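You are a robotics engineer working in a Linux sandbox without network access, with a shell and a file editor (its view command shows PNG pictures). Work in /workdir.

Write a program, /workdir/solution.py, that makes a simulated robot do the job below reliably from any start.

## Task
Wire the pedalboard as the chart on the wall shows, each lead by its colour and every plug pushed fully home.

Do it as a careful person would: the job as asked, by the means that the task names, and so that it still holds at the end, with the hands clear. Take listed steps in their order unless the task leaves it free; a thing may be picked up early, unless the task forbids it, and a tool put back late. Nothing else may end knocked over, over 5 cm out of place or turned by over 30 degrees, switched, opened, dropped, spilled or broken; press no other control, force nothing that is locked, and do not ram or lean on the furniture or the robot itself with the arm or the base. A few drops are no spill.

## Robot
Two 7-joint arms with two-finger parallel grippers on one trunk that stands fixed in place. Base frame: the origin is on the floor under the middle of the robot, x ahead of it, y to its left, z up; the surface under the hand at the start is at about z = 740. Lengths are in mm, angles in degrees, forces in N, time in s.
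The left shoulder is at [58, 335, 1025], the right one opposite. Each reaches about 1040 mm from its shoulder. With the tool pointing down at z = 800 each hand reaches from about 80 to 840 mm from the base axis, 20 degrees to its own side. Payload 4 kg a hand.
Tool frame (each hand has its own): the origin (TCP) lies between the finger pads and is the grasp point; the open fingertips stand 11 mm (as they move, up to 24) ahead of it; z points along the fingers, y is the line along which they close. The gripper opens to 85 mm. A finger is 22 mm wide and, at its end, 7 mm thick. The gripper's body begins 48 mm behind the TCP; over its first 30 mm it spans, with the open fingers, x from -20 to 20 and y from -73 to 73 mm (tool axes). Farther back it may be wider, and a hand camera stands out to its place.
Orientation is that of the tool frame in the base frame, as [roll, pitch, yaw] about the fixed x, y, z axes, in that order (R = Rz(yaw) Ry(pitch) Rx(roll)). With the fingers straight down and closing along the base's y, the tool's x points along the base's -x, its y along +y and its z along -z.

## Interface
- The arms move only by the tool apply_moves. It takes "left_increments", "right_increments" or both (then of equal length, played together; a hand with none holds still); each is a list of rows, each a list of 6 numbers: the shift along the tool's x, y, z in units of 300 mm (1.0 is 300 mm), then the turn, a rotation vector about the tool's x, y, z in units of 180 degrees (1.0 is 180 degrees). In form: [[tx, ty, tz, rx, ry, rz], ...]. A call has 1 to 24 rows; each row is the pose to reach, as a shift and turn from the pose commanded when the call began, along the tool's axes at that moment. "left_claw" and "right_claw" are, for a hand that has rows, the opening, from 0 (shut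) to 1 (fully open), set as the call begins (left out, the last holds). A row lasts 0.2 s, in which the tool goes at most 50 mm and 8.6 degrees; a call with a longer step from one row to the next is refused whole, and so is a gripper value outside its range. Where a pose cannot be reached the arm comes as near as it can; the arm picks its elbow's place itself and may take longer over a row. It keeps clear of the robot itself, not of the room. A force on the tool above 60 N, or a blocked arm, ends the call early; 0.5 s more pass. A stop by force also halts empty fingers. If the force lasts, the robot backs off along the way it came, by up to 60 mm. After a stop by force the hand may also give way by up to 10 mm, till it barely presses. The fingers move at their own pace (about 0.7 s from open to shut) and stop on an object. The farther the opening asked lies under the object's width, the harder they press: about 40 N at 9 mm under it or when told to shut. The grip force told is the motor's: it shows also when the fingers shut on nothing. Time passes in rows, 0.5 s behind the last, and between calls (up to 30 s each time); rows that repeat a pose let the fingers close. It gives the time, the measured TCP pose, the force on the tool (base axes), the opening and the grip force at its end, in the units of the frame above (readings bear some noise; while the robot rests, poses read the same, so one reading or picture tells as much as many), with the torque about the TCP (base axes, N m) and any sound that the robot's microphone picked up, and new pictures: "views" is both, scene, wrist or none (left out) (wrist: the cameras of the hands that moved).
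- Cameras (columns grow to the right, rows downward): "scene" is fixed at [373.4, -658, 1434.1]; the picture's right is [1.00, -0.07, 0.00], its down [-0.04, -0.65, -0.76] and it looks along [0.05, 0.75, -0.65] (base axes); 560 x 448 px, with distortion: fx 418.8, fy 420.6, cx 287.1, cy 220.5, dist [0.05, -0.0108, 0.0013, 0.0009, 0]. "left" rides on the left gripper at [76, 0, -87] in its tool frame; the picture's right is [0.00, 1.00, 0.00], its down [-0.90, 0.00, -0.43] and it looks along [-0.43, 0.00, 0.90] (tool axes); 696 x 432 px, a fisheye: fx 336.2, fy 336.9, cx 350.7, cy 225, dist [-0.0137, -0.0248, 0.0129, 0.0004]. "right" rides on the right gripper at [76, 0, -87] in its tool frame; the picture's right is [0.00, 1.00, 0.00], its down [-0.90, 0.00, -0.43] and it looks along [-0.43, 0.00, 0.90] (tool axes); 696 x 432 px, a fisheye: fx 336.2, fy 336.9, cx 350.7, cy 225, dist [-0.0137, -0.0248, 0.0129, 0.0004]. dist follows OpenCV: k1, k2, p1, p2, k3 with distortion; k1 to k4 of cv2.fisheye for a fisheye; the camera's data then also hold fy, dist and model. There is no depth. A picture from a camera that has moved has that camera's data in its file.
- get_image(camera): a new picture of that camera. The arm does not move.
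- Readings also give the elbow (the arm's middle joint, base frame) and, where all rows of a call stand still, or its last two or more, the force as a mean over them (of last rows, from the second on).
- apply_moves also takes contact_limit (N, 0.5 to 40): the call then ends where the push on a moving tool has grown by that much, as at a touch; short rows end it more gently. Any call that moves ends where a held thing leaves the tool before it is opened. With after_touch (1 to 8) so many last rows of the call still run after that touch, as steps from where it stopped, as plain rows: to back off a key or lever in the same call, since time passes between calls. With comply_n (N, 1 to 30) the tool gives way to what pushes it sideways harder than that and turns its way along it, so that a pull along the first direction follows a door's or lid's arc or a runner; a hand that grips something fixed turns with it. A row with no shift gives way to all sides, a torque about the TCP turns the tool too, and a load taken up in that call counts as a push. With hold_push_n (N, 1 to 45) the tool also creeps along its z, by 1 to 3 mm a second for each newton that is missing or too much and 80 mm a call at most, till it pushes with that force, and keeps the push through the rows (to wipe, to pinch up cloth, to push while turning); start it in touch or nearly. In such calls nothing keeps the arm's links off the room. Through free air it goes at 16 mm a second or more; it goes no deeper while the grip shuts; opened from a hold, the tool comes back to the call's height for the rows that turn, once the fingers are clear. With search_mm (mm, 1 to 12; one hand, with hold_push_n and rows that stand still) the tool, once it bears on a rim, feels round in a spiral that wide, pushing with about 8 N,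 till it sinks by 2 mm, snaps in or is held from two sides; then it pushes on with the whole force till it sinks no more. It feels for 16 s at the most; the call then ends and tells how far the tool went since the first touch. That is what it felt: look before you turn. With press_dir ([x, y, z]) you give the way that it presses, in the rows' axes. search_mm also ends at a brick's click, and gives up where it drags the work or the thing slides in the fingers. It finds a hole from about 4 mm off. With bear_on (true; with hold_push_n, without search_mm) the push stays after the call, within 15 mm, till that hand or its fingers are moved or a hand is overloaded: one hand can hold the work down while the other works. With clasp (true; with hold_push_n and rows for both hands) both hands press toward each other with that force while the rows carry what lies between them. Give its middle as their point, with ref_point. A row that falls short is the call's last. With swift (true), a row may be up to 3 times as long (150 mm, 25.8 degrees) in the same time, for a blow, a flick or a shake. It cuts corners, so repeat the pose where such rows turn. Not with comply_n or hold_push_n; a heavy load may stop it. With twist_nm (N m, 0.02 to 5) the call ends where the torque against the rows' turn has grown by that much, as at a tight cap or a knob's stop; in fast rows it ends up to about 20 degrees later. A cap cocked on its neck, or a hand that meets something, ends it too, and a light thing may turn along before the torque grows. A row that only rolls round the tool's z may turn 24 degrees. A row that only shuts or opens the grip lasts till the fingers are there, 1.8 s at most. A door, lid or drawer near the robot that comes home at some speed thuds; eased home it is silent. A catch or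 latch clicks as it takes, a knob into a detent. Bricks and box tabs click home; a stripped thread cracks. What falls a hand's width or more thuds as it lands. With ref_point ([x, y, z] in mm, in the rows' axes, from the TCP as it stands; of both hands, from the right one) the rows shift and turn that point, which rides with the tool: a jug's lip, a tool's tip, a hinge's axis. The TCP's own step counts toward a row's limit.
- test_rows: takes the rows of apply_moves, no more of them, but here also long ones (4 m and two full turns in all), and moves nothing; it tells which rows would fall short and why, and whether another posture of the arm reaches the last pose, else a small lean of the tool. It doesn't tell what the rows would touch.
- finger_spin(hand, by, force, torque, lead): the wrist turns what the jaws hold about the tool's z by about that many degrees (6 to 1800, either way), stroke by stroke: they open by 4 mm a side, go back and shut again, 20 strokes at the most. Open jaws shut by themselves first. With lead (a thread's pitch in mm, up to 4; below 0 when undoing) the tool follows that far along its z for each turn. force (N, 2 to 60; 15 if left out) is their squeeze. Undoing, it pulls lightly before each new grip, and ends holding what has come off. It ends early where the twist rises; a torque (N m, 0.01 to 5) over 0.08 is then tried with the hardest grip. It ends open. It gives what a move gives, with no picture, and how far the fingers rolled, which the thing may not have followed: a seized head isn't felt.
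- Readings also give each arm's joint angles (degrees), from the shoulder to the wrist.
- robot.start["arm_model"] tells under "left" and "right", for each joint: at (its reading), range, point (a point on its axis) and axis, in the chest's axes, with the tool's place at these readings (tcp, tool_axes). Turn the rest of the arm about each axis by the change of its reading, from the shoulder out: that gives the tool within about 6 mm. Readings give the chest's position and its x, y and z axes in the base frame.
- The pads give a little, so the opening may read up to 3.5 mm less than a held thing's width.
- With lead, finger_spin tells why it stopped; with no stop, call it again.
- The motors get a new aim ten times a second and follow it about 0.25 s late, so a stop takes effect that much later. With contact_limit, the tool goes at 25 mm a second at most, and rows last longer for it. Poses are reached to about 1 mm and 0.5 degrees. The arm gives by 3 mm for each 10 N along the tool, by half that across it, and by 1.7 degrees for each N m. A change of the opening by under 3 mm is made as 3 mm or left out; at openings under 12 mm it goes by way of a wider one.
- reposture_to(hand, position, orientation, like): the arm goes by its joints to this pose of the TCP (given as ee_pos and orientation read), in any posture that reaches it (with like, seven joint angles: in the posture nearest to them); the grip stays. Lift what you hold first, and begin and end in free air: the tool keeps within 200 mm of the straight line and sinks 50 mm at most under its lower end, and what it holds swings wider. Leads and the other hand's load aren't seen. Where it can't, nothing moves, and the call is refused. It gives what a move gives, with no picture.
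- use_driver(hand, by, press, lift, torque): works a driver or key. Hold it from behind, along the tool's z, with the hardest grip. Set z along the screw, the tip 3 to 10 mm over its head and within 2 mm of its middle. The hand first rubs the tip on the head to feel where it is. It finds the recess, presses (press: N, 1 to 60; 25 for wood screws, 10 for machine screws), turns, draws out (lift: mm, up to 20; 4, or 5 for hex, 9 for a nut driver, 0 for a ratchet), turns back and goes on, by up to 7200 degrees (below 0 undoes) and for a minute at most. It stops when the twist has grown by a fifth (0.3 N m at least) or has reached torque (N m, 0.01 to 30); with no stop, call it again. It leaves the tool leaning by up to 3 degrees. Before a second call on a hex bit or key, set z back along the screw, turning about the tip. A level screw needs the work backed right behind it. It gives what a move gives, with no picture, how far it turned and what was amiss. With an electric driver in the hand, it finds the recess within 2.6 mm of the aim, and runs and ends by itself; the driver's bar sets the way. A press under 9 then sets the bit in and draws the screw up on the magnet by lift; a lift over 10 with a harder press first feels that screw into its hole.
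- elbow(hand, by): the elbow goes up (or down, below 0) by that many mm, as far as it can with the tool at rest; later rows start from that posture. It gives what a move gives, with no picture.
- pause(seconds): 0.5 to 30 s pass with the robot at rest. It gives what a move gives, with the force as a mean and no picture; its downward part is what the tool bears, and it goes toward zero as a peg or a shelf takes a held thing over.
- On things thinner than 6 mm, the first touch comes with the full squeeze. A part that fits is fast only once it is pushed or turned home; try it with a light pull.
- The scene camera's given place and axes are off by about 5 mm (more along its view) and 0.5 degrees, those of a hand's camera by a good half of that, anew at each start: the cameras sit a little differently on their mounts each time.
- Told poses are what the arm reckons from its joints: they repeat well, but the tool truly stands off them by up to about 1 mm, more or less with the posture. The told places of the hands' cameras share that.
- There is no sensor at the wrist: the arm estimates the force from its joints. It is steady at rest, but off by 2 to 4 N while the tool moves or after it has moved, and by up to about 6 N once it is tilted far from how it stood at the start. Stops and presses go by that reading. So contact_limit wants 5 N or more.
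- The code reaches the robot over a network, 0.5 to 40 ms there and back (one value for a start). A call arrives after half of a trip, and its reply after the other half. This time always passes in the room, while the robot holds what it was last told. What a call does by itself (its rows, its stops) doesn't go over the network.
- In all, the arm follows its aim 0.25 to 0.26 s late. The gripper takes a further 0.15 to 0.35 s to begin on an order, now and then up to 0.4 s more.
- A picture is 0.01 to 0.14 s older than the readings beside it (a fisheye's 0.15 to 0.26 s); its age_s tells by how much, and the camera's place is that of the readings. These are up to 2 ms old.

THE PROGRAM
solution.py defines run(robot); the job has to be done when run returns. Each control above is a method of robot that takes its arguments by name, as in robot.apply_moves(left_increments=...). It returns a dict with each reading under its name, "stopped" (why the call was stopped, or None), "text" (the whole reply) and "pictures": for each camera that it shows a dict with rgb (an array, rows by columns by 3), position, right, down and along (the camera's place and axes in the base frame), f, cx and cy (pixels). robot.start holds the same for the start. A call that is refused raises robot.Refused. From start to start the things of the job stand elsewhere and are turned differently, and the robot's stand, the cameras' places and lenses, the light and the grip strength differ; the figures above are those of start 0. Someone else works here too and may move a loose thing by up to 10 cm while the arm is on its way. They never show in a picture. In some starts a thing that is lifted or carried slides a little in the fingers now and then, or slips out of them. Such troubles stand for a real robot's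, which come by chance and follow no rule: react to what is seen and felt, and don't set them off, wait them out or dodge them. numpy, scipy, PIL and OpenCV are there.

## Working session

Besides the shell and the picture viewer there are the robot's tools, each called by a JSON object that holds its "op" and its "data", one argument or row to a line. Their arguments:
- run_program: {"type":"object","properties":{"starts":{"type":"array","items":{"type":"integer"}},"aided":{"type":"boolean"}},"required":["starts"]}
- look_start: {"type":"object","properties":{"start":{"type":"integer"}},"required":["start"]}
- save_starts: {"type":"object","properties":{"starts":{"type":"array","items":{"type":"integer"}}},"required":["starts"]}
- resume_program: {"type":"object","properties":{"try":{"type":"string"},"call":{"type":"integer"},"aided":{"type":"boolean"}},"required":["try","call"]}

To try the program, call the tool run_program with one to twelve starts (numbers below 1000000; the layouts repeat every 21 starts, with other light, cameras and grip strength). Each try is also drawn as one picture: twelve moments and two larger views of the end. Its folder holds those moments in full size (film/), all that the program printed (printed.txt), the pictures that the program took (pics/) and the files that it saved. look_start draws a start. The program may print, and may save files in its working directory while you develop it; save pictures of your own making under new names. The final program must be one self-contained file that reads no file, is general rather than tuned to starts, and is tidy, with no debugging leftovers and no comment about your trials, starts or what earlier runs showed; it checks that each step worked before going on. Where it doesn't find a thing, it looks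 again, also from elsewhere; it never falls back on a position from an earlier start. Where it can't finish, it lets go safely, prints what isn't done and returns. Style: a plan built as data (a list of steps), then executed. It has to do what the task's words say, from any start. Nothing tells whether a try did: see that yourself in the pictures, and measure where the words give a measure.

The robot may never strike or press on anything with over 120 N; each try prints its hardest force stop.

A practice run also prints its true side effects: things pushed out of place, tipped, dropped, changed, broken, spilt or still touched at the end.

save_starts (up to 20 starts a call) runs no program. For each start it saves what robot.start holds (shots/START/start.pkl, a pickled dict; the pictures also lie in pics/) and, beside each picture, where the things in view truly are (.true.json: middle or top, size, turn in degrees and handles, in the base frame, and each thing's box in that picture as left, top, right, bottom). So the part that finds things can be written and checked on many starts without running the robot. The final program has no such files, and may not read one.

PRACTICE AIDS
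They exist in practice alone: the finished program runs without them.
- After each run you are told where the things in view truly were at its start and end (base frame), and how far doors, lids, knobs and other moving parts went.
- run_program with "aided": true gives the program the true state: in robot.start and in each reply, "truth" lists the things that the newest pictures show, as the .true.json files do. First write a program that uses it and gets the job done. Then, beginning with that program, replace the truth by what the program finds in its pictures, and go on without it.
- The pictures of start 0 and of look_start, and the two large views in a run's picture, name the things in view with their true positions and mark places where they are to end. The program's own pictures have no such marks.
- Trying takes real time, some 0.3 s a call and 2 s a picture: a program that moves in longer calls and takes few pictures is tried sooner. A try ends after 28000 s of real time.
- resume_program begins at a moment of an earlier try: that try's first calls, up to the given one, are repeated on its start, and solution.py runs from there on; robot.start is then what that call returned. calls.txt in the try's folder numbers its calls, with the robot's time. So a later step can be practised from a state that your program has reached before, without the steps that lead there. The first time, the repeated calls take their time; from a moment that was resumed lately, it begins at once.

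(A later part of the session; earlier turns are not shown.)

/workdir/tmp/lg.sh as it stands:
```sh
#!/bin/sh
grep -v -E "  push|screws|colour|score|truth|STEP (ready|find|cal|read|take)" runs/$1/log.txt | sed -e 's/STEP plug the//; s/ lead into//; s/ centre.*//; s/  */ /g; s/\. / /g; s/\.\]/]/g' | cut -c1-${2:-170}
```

{"op": "run_program", "data": {
  "starts": [3,4,5,8,9,10,13,14],
  "aided": true
}}

```text
start 3: the program ran to its end; ended at 614 s after 296 calls; force stops 0; side effects: none; picture: runs/021_start3/film.png
truly, at the start (base frame, mm): yellow patch lead middle [368.0, 283.0, 743.0]; yellow patch plug middle [479.0, 258.0, 747.0], turned -115.0 degrees; yellow patch plug middle [457.0, 211.0, 747.0], turned -115.0 degrees; green patch lead middle [366.0, 6.0, 743.0]; green patch plug middle [478.0, 19.0, 747.0], turned -97.0 degrees; green patch plug middle [473.0, -33.0, 747.0], turned -97.0 degrees; orange power lead middle [350.0, 185.0, 743.0]; orange power plug middle [446.0, 142.0, 746.0], turned -129.0 degrees; orange power plug middle [413.0, 102.0, 746.0], turned -129.0 degrees; purple power lead middle [342.0, -211.0, 743.0]; purple power plug middle [432.0, -164.0, 746.0], turned -71.0 degrees; purple power plug middle [449.0, -214.0, 746.0], turned -71.0 degrees; knurled bushing nut middle [271.0, -265.0, 755.0], turned -90.0 degrees; knurled bushing nut middle [271.0, -305.0, 755.0], turned -90.0 degrees; bushing holder middle [271.0, -325.0, 747.0], turned -90.0 degrees; knurled bushing nut middle [271.0, -345.0, 755.0], turned -90.0 degrees
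truly, at the end (base frame, mm): yellow patch lead middle [426.0, 180.0, 764.0]; yellow patch plug middle [535.0, 207.0, 783.0], turned -90.0 degrees; yellow patch plug middle [535.0, 156.0, 783.0], turned -90.0 degrees; green patch lead middle [435.0, 8.0, 763.0]; green patch plug middle [535.0, 90.0, 783.0], turned -90.0 degrees; green patch plug middle [535.0, -76.0, 783.0], turned -90.0 degrees; orange power lead middle [430.0, 81.0, 764.0]; orange power plug middle [528.0, 123.0, 783.0], turned -90.0 degrees; orange power plug middle [528.0, 39.0, 783.0], turned -90.0 degrees; purple power lead middle [430.0, -58.0, 764.0]; purple power plug middle [528.0, -25.0, 783.0], turned -90.0 degrees; purple power plug middle [528.0, -109.0, 783.0], turned -90.0 degrees; ukulele neck middle [369.0, -485.0, 752.0], turned -90.0 degrees; knurled bushing nut middle [271.0, -385.0, 755.0], turned -90.0 degrees; white string guide middle [280.0, -450.0, 746.0], turned -90.0 degrees; knurled bushing nut middle [271.0, -345.0, 755.0], turned -90.0 degrees
plug the green lead into FUZZ OUT: the plug slipped out of the fingers
plug the purple lead into POWER 18V: the plug slipped out of the fingers
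plug the yellow lead into FUZZ IN: the plug slipped out of the fingers
The pedalboard is wired.

start 4: the program ran to its end; ended at 609 s after 300 calls; force stops 0; side effects: none; picture: runs/021_start4/film.png
truly, at the start (base frame, mm): yellow patch lead middle [300.0, 154.0, 744.0]; yellow patch plug middle [393.0, 223.0, 747.0], turned -63.0 degrees; yellow patch plug middle [410.0, 178.0, 747.0], turned -67.0 degrees; green patch lead middle [389.0, -42.0, 743.0]; green patch plug middle [490.0, 9.0, 747.0], turned -77.0 degrees; green patch plug middle [502.0, -41.0, 747.0], turned -77.0 degrees; orange power lead middle [320.0, 107.0, 744.0]; orange power plug middle [422.0, 95.0, 746.0], turned -108.0 degrees; orange power plug middle [409.0, 53.0, 746.0], turned -106.0 degrees; purple power lead middle [313.0, -223.0, 743.0]; purple power plug middle [408.0, -178.0, 746.0], turned -79.0 degrees; purple power plug middle [418.0, -229.0, 746.0], turned -79.0 degrees; knurled bushing nut middle [271.0, -315.0, 755.0], turned -90.0 degrees; knurled bushing nut middle [271.0, -355.0, 755.0], turned -90.0 degrees; bushing holder middle [271.0, -375.0, 747.0], turned -90.0 degrees; knurled bushing nut middle [271.0, -395.0, 755.0], turned -90.0 degrees
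truly, at the end (base frame, mm): yellow patch lead middle [429.0, 112.0, 765.0]; yellow patch plug middle [535.0, 157.0, 783.0], turned -90.0 degrees; yellow patch plug middle [535.0, 106.0, 783.0], turned -90.0 degrees; green patch lead middle [434.0, -43.0, 766.0]; green patch plug middle [535.0, 40.0, 783.0], turned -90.0 degrees; green patch plug middle [535.0, -126.0, 783.0], turned -90.0 degrees; orange power lead middle [430.0, 40.0, 765.0]; orange power plug middle [528.0, 73.0, 783.0], turned -90.0 degrees; orange power plug middle [528.0, -11.0, 783.0], turned -90.0 degrees; purple power lead middle [430.0, -117.0, 763.0]; purple power plug middle [528.0, -75.0, 783.0], turned -90.0 degrees; purple power plug middle [528.0, -159.0, 783.0], turned -90.0 degrees; knurled bushing nut middle [271.0, -435.0, 755.0], turned -90.0 degrees; knurled bushing nut middle [271.0, -395.0, 755.0], turned -90.0 degrees; ukulele neck middle [369.0, -534.0, 752.0], turned -90.0 degrees; knurled bushing nut middle [271.0, -355.0, 755.0], turned -90.0 degrees
truly, parts that move: door lever turns from 0 (shut) to 40 (open) degrees: -0 at the start, -0 to -0 on the way, -0 at the end
plug the purple lead into POWER 18V: the plug slipped out of the fingers
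plug the purple lead into ECHO DC: the plug slipped out of the fingers
plug the orange lead into FUZZ DC: the plug slipped out of the fingers
The pedalboard is wired.

start 5: the program ran to its end; ended at 623 s after 302 calls; force stops 0; side effects: none; picture: runs/021_start5/film.png
truly, at the start (base frame, mm): yellow patch lead middle [289.0, 199.0, 743.0]; yellow patch plug middle [394.0, 243.0, 747.0], turned -80.0 degrees; yellow patch plug middle [403.0, 192.0, 747.0], turned -80.0 degrees; green patch lead middle [383.0, -123.0, 743.0]; green patch plug middle [487.0, -78.0, 747.0], turned -80.0 degrees; green patch plug middle [497.0, -129.0, 747.0], turned -80.0 degrees; orange power lead middle [288.0, 87.0, 743.0]; orange power plug middle [383.0, 130.0, 746.0], turned -80.0 degrees; orange power plug middle [392.0, 79.0, 746.0], turned -80.0 degrees; purple power lead middle [368.0, -273.0, 748.0]; purple power plug middle [445.0, -206.0, 746.0], turned -63.0 degrees; purple power plug middle [469.0, -252.0, 746.0], turned -63.0 degrees; knurled bushing nut middle [271.0, -315.0, 755.0], turned -90.0 degrees; knurled bushing nut middle [271.0, -355.0, 755.0], turned -90.0 degrees; bushing holder middle [271.0, -375.0, 747.0], turned -90.0 degrees; knurled bushing nut middle [271.0, -395.0, 755.0], turned -90.0 degrees
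truly, at the end (base frame, mm): yellow patch lead middle [426.0, 131.0, 763.0]; yellow patch plug middle [535.0, 157.0, 783.0], turned -90.0 degrees; yellow patch plug middle [535.0, 106.0, 783.0], turned -90.0 degrees; green patch lead middle [435.0, -42.0, 763.0]; green patch plug middle [535.0, 40.0, 783.0], turned -90.0 degrees; green patch plug middle [535.0, -126.0, 783.0], turned -90.0 degrees; orange power lead middle [430.0, 31.0, 764.0]; orange power plug middle [528.0, 73.0, 783.0], turned -90.0 degrees; orange power plug middle [528.0, -11.0, 783.0], turned -90.0 degrees; purple power lead middle [430.0, -116.0, 764.0]; purple power plug middle [528.0, -75.0, 783.0], turned -90.0 degrees; purple power plug middle [528.0, -159.0, 783.0], turned -90.0 degrees; knurled bushing nut middle [271.0, -435.0, 755.0], turned -90.0 degrees; knurled bushing nut middle [271.0, -395.0, 755.0], turned -90.0 degrees; ukulele neck middle [369.0, -534.0, 752.0], turned -90.0 degrees; knurled bushing nut middle [271.0, -355.0, 755.0], turned -90.0 degrees
truly, parts that move: door lever turns from 0 (shut) to 40 (open) degrees: -0 at the start, -0 to -0 on the way, -0 at the end
plug the green lead into ECHO IN: the plug slipped out of the fingers
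plug the purple lead into ECHO DC: the plug slipped out of the fingers
plug the orange lead into FUZZ DC: the plug slipped out of the fingers
The pedalboard is wired.

start 8: the program ran to its end; ended at 612 s after 297 calls; force stops 0; side effects: none; picture: runs/021_start8/film.png
truly, at the start (base frame, mm): yellow patch lead middle [495.0, 204.0, 743.0]; yellow patch plug middle [609.0, 198.0, 747.0], turned -106.0 degrees; yellow patch plug middle [595.0, 148.0, 747.0], turned -106.0 degrees; green patch lead middle [465.0, 4.0, 743.0]; green patch plug middle [578.0, 15.0, 747.0], turned -97.0 degrees; green patch plug middle [571.0, -36.0, 747.0], turned -97.0 degrees; orange power lead middle [394.0, 167.0, 743.0]; orange power plug middle [496.0, 155.0, 746.0], turned -111.0 degrees; orange power plug middle [485.0, 117.0, 746.0], turned -105.0 degrees; purple power lead middle [382.0, -145.0, 743.0]; purple power plug middle [468.0, -86.0, 746.0], turned -70.0 degrees; purple power plug middle [486.0, -135.0, 746.0], turned -70.0 degrees; knurled bushing nut middle [371.0, -265.0, 755.0], turned -90.0 degrees; knurled bushing nut middle [371.0, -305.0, 755.0], turned -90.0 degrees; bushing holder middle [371.0, -325.0, 747.0], turned -90.0 degrees; knurled bushing nut middle [371.0, -345.0, 755.0], turned -90.0 degrees
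truly, at the end (base frame, mm): yellow patch lead middle [526.0, 183.0, 763.0]; yellow patch plug middle [635.0, 207.0, 783.0], turned -90.0 degrees; yellow patch plug middle [635.0, 156.0, 783.0], turned -90.0 degrees; green patch lead middle [535.0, 7.0, 763.0]; green patch plug middle [635.0, 90.0, 783.0], turned -90.0 degrees; green patch plug middle [635.0, -76.0, 783.0], turned -90.0 degrees; orange power lead middle [530.0, 77.0, 764.0]; orange power plug middle [628.0, 123.0, 783.0], turned -90.0 degrees; orange power plug middle [628.0, 39.0, 783.0], turned -90.0 degrees; purple power lead middle [530.0, -66.0, 764.0]; purple power plug middle [628.0, -25.0, 783.0], turned -90.0 degrees; purple power plug middle [628.0, -109.0, 783.0], turned -90.0 degrees; knurled bushing nut middle [371.0, -385.0, 755.0], turned -90.0 degrees; knurled bushing nut middle [371.0, -345.0, 755.0], turned -90.0 degrees; white string guide middle [380.0, -450.0, 746.0], turned -90.0 degrees; bass tuner middle [380.0, -513.0, 765.0], turned -90.0 degrees
plug the green lead into FUZZ OUT: the plug slipped out of the fingers
plug the green lead into ECHO IN: the plug slipped out of the fingers
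plug the yellow lead into BOOST OUT: the plug slipped out of the fingers
The pedalboard is wired.

start 9: the program ran to its end; ended at 784 s after 370 calls; force stops 0; side effects: none; picture: runs/021_start9/film.png
truly, at the start (base frame, mm): yellow patch lead middle [356.0, 116.0, 744.0]; yellow patch plug middle [431.0, 201.0, 747.0], turned -59.0 degrees; yellow patch plug middle [462.0, 160.0, 747.0], turned -52.0 degrees; green patch lead middle [374.0, 31.0, 746.0]; green patch plug middle [479.0, -8.0, 747.0], turned -120.0 degrees; green patch plug middle [466.0, -31.0, 747.0], turned -113.0 degrees; orange power lead middle [299.0, 88.0, 744.0]; orange power plug middle [391.0, 125.0, 746.0], turned -88.0 degrees; orange power plug middle [405.0, 85.0, 747.0], turned -76.0 degrees; purple power lead middle [300.0, -108.0, 743.0]; purple power plug middle [404.0, -116.0, 746.0], turned -109.0 degrees; purple power plug middle [387.0, -165.0, 746.0], turned -109.0 degrees; knurled bushing nut middle [271.0, -315.0, 755.0], turned -90.0 degrees; knurled bushing nut middle [271.0, -355.0, 755.0], turned -90.0 degrees; bushing holder middle [271.0, -375.0, 747.0], turned -90.0 degrees; knurled bushing nut middle [271.0, -395.0, 755.0], turned -90.0 degrees
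truly, at the end (base frame, mm): yellow patch lead middle [449.0, 85.0, 765.0]; yellow patch plug middle [535.0, 157.0, 783.0], turned -90.0 degrees; yellow patch plug middle [535.0, 106.0, 783.0], turned -90.0 degrees; green patch lead middle [436.0, -31.0, 767.0]; green patch plug middle [535.0, 40.0, 783.0], turned -90.0 degrees; green patch plug middle [535.0, -126.0, 783.0], turned -90.0 degrees; orange power lead middle [455.0, -8.0, 774.0]; orange power plug middle [528.0, -11.0, 783.0], turned -90.0 degrees; orange power plug middle [528.0, 73.0, 783.0], turned -90.0 degrees; purple power lead middle [430.0, -117.0, 763.0]; purple power plug middle [528.0, -75.0, 783.0], turned -90.0 degrees; purple power plug middle [528.0, -159.0, 783.0], turned -90.0 degrees; knurled bushing nut middle [271.0, -435.0, 755.0], turned -90.0 degrees; knurled bushing nut middle [271.0, -395.0, 755.0], turned -90.0 degrees; ukulele neck middle [369.0, -534.0, 752.0], turned -90.0 degrees; knurled bushing nut middle [271.0, -355.0, 755.0], turned -90.0 degrees
truly, parts that move: door lever turns from 0 (shut) to 40 (open) degrees: -0 at the start, -0 to -0 on the way, -0 at the end
plug the orange lead into POWER 9V: the lead is caught
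plug the orange lead into POWER 9V: the fingers shut on nothing
plug the orange lead into POWER 9V: the fingers have not got the plug alone
plug the orange lead into FUZZ DC: the plug slipped out of the fingers
plug the orange lead into FUZZ DC: the plug slipped out of the fingers
plug the yellow lead into FUZZ IN: the plug slipped out of the fingers
The pedalboard is wired.

start 10: the program ran to its end; ended at 563 s after 278 calls; force stops 0; side effects: none; picture: runs/021_start10/film.png
truly, at the start (base frame, mm): yellow patch lead middle [406.0, 198.0, 743.0]; yellow patch plug middle [508.0, 249.0, 747.0], turned -77.0 degrees; yellow patch plug middle [520.0, 198.0, 747.0], turned -77.0 degrees; green patch lead middle [385.0, -99.0, 743.0]; green patch plug middle [468.0, -21.0, 747.0], turned -60.0 degrees; green patch plug middle [494.0, -66.0, 747.0], turned -60.0 degrees; orange power lead middle [396.0, 38.0, 743.0]; orange power plug middle [466.0, 115.0, 746.0], turned -57.0 degrees; orange power plug middle [495.0, 71.0, 746.0], turned -57.0 degrees; purple power lead middle [489.0, -88.0, 743.0]; purple power plug middle [571.0, -18.0, 746.0], turned -93.0 degrees; purple power plug middle [568.0, -70.0, 746.0], turned -93.0 degrees; knurled bushing nut middle [321.0, -315.0, 755.0], turned -90.0 degrees; knurled bushing nut middle [321.0, -355.0, 755.0], turned -90.0 degrees; bushing holder middle [321.0, -375.0, 747.0], turned -90.0 degrees; knurled bushing nut middle [321.0, -395.0, 755.0], turned -90.0 degrees
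truly, at the end (base frame, mm): yellow patch lead middle [476.0, 132.0, 764.0]; yellow patch plug middle [585.0, 157.0, 783.0], turned -90.0 degrees; yellow patch plug middle [585.0, 106.0, 783.0], turned -90.0 degrees; green patch lead middle [485.0, -42.0, 763.0]; green patch plug middle [585.0, 40.0, 783.0], turned -90.0 degrees; green patch plug middle [585.0, -126.0, 783.0], turned -90.0 degrees; orange power lead middle [480.0, 31.0, 764.0]; orange power plug middle [578.0, 73.0, 783.0], turned -90.0 degrees; orange power plug middle [578.0, -11.0, 783.0], turned -90.0 degrees; purple power lead middle [494.0, -152.0, 764.0]; purple power plug middle [578.0, -75.0, 783.0], turned -90.0 degrees; purple power plug middle [578.0, -159.0, 783.0], turned -90.0 degrees; knurled bushing nut middle [321.0, -435.0, 755.0], turned -90.0 degrees; knurled bushing nut middle [321.0, -395.0, 755.0], turned -90.0 degrees; knurled bushing nut middle [321.0, -355.0, 755.0], turned -90.0 degrees; bushing holder middle [321.0, -375.0, 747.0], turned -90.0 degrees
plug the purple lead into ECHO DC: the plug slipped out of the fingers
plug the purple lead into POWER 18V: the plug slipped out of the fingers
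plug the yellow lead into FUZZ IN: the plug slipped out of the fingers
The pedalboard is wired.

start 13: the program ran to its end; ended at 615 s after 297 calls; force stops 0; side effects: none; picture: runs/021_start13/film.png
truly, at the start (base frame, mm): yellow patch lead middle [446.0, 116.0, 743.0]; yellow patch plug middle [559.0, 130.0, 747.0], turned -96.0 degrees; yellow patch plug middle [554.0, 78.0, 747.0], turned -96.0 degrees; green patch lead middle [333.0, -73.0, 743.0]; green patch plug middle [446.0, -76.0, 747.0], turned -105.0 degrees; green patch plug middle [433.0, -127.0, 747.0], turned -105.0 degrees; orange power lead middle [332.0, 12.0, 743.0]; orange power plug middle [424.0, 63.0, 746.0], turned -75.0 degrees; orange power plug middle [437.0, 13.0, 746.0], turned -75.0 degrees; purple power lead middle [469.0, -184.0, 743.0]; purple power plug middle [554.0, -125.0, 746.0], turned -70.0 degrees; purple power plug middle [572.0, -174.0, 746.0], turned -70.0 degrees; knurled bushing nut middle [321.0, -365.0, 755.0], turned -90.0 degrees; knurled bushing nut middle [321.0, -405.0, 755.0], turned -90.0 degrees; bushing holder middle [321.0, -425.0, 747.0], turned -90.0 degrees; knurled bushing nut middle [321.0, -445.0, 755.0], turned -90.0 degrees
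truly, at the end (base frame, mm): yellow patch lead middle [476.0, 81.0, 764.0]; yellow patch plug middle [585.0, 107.0, 783.0], turned -90.0 degrees; yellow patch plug middle [585.0, 56.0, 783.0], turned -90.0 degrees; green patch lead middle [484.0, -92.0, 766.0]; green patch plug middle [585.0, -10.0, 783.0], turned -90.0 degrees; green patch plug middle [585.0, -176.0, 783.0], turned -90.0 degrees; orange power lead middle [480.0, -20.0, 764.0]; orange power plug middle [578.0, 23.0, 783.0], turned -90.0 degrees; orange power plug middle [578.0, -61.0, 783.0], turned -90.0 degrees; purple power lead middle [480.0, -168.0, 763.0]; purple power plug middle [578.0, -125.0, 783.0], turned -90.0 degrees; purple power plug middle [578.0, -209.0, 783.0], turned -90.0 degrees; knurled bushing nut middle [321.0, -405.0, 755.0], turned -90.0 degrees; knurled bushing nut middle [321.0, -445.0, 755.0], turned -90.0 degrees; knurled bushing nut middle [321.0, -365.0, 755.0], turned -90.0 degrees; knurled bushing nut middle [321.0, -485.0, 755.0], turned -90.0 degrees
plug the green lead into FUZZ OUT: the plug slipped out of the fingers
plug the green lead into ECHO IN: the plug slipped out of the fingers
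plug the orange lead into POWER 9V: the plug slipped out of the fingers
The pedalboard is wired.

start 14: the program ran to its end; ended at 600 s after 296 calls; force stops 0; side effects: none; picture: runs/021_start14/film.png
truly, at the start (base frame, mm): yellow patch lead middle [396.0, 139.0, 743.0]; yellow patch plug middle [477.0, 217.0, 747.0], turned -63.0 degrees; yellow patch plug middle [505.0, 173.0, 747.0], turned -59.0 degrees; green patch lead middle [354.0, -33.0, 743.0]; green patch plug middle [467.0, -22.0, 747.0], turned -98.0 degrees; green patch plug middle [460.0, -74.0, 747.0], turned -98.0 degrees; orange power lead middle [335.0, 104.0, 744.0]; orange power plug middle [434.0, 76.0, 746.0], turned -120.0 degrees; orange power plug middle [409.0, 28.0, 746.0], turned -123.0 degrees; purple power lead middle [379.0, -112.0, 743.0]; purple power plug middle [484.0, -114.0, 746.0], turned -106.0 degrees; purple power plug middle [470.0, -164.0, 746.0], turned -106.0 degrees; knurled bushing nut middle [271.0, -315.0, 755.0], turned -90.0 degrees; knurled bushing nut middle [271.0, -355.0, 755.0], turned -90.0 degrees; bushing holder middle [271.0, -375.0, 747.0], turned -90.0 degrees; knurled bushing nut middle [271.0, -395.0, 755.0], turned -90.0 degrees
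truly, at the end (base frame, mm): yellow patch lead middle [426.0, 130.0, 764.0]; yellow patch plug middle [535.0, 157.0, 783.0], turned -90.0 degrees; yellow patch plug middle [535.0, 106.0, 783.0], turned -90.0 degrees; green patch lead middle [434.0, -42.0, 767.0]; green patch plug middle [535.0, 40.0, 783.0], turned -90.0 degrees; green patch plug middle [535.0, -126.0, 783.0], turned -90.0 degrees; orange power lead middle [430.0, 30.0, 764.0]; orange power plug middle [528.0, 73.0, 783.0], turned -90.0 degrees; orange power plug middle [528.0, -11.0, 783.0], turned -90.0 degrees; purple power lead middle [430.0, -116.0, 764.0]; purple power plug middle [528.0, -75.0, 783.0], turned -90.0 degrees; purple power plug middle [528.0, -159.0, 783.0], turned -91.0 degrees; knurled bushing nut middle [271.0, -435.0, 755.0], turned -90.0 degrees; knurled bushing nut middle [271.0, -395.0, 755.0], turned -90.0 degrees; ukulele neck middle [369.0, -534.0, 752.0], turned -90.0 degrees; knurled bushing nut middle [271.0, -355.0, 755.0], turned -90.0 degrees
truly, parts that move: door lever turns from 0 (shut) to 40 (open) degrees: -0 at the start, -0 to -0 on the way, -0 at the end
plug the purple lead into POWER 18V: the plug slipped out of the fingers
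plug the green lead into FUZZ OUT: the plug slipped out of the fingers
plug the yellow lead into FUZZ IN: the plug slipped out of the fingers
The pedalboard is wired.
```

```bash
cd /workdir && tmp/lg.sh 021_start9 160 | sed -n 1,75p
```

```text
[24 73s] purple POWER 18V
[27 82s] grasp body cost 0.0 0 landing [0 0] 22.0 plug [ 403 -117] -18.84 right False hook None
[30 89s] took -0.07 12.0
[36 103s] lineup [ 5 17.6 0 ] -> [ 4.8 18.1 0.5] aside 0.85
[47 120s] gap POWER 18V -0.33
[47 120s] purple ECHO DC
[49 127s] grasp body cost 0.0 0 landing [0 0] 22.0 plug [ 397.4 -181.9] -65.77 right False hook None
[52 134s] took 0.13 11.6
[58 148s] lineup [ 5 17.8 0 ] -> [ 4.8 18.3 1 ] aside 0.0
[69 165s] gap ECHO DC -0.72
[69 165s] green ECHO IN
[71 170s] grasp body cost 14.35 0 landing [-24 0.5] 23.0 plug [455.2 -28.3] -22.32 right False hook None
[76 181s] took 0.13 13.7
[82 195s] lineup [ 2 16.8 0 ] -> [ 2 17.3 0.5] aside 0.14
[97 218s] gap ECHO IN -0.34
[97 218s] green FUZZ OUT
[100 229s] grasp cable cost 0.0 0 landing [-28 -0.3] 16.0 plug [511.1 6.9] -22.88 left False hook None
[103 236s] took 6.4
[110 248s] grasp body cost 0.0 0 landing [0 0] 24.0 plug [457.6 37.8] 4.43 left False hook None
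[113 255s] took 0.4 13.7
[119 267s] lineup [ 2 17.1 0 ] -> [ 3.2 17.4 0 ] aside 0.66
[134 288s] gap FUZZ OUT -0.11
[134 288s] orange POWER 9V
[136 294s] grasp cable cost 57.05 0 landing [-106.3 7 ] 13.0 plug [443.1 66.4] 70.87 left False hook None
[138 300s] !! stopped in row 14 (left hand): the force on the tool changed by as much as was asked; the commanded pose now lies on the row's line, as far along 
[139 302s] took 2.9
[141 305s] !! stopped in row 4 (left hand): the force on the tool changed by as much as was asked; the commanded pose now lies on the row's line, as far along a
[141 305s] tug [4.4 1.8 0.4]
[141 305s] SETBACK the lead is caught
[144 309s] orange POWER 9V
[146 316s] grasp cable cost 430.94 0 landing [-26.9 -1 ] 15.0 plug [453.4 59.7] 62.26 left False hook None
[148 321s] !! stopped in row 14 (left hand): the force on the tool changed by as much as was asked; the commanded pose now lies on the row's line, as far along 
[149 323s] took 3.2
[156 336s] grasp cable cost 288.81 0 landing [-111.4 -6.3] 11.0 plug [441.4 16.8] 46.01 left False hook None
[158 343s] !! stopped in row 14 (left hand): the force on the tool changed by as much as was asked; the commanded pose now lies on the row's line, as far along 
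[159 344s] SETBACK the fingers shut on nothing
[161 347s] orange POWER 9V
[163 353s] grasp body cost 389.91 0 landing [0 0.5] 21.0 plug [439.6 19.2] 46.44 left False hook None
[165 358s] !! stopped in row 14 (left hand): the force on the tool changed by as much as was asked; the commanded pose now lies on the row's line, as far along 
[166 360s] took 5.2 12.0
[166 360s] SETBACK the fingers have not got the plug alone
[168 363s] orange FUZZ DC
[170 369s] grasp cable cost 35.04 0 landing [-106.9 2.6] 13.0 plug [397.7 59 ] 54.86 left False hook None
[173 376s] took 3.6
[180 389s] grasp cable cost 20.0 0 landing [-71.9 -1.6] 14.0 plug [376.5 14 ] 46.49 left False hook None
[183 396s] took 3.2
[190 410s] grasp body cost 139.26 0 landing [36 1] 14.0 plug [429.9 12.4] 50.07 left False hook None
[195 422s] took 0.6 12.0
[196 424s] DROP after 1
[202 435s] SETBACK the plug slipped out of the fingers
[204 438s] orange FUZZ DC
[206 443s] grasp body cost 110.2 120 landing [32 -0] 14.0 plug [422.2 9.7] 60.7 left False hook None
[211 454s] took 0.8 11.6
[212 457s] DROP after 1
[218 468s] SETBACK the plug slipped out of the fingers
[220 471s] orange FUZZ DC
[222 476s] grasp body cost 92.65 0 landing [16 0.5] 21.0 plug [423.6 13 ] 62.79 left False hook None
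[227 486s] took 0.7 11.6
[233 500s] lineup [ 5 18.4 0 ] -> [ 5.8 17.9 0 ] aside 0.61
[244 517s] gap FUZZ DC -0.59
[244 517s] yellow FUZZ IN
[246 523s] grasp cable cost 20.22 0 landing [-28 -0.3] 16.0 plug [404.6 73.2] 85.45 left False hook None
[249 530s] took 6.4
[256 546s] grasp body cost 0.0 0 landing [0 0] 24.0 plug [407.8 29.5] 85.25 left False hook None
[259 553s] took 0.4 13.7
[262 560s] DROP after 3
[266 567s] SETBACK the plug slipped out of the fingers
[268 570s] yellow FUZZ IN
[270 575s] grasp cable cost 34.81 0 landing [-76.8 -10.7] 13.0 plug [479.7 108.6] 51.95 left False hook None
[273 582s] took 2.9
[280 598s] grasp cable cost 14.79 0 landing [-42.9 -1.8] 14.0 plug [455.9 69.9] 50.73 left False hook None
[283 604s] took 2.9
[290 618s] grasp body cost 149.71 0 landing [0 0.5] 23.0 plug [426.2 24.3] 58.1 left False hook None
[293 625s] took 0.9 14.0
[299 639s] lineup [ 2 17.6 0 ] -> [ 3 17.1 -0.5] aside 1.05
```

```bash
cd /workdir && python tmp/dv.py 021_start9 135 136 145 146 156 163 170 180
```

```text
(no output)
```

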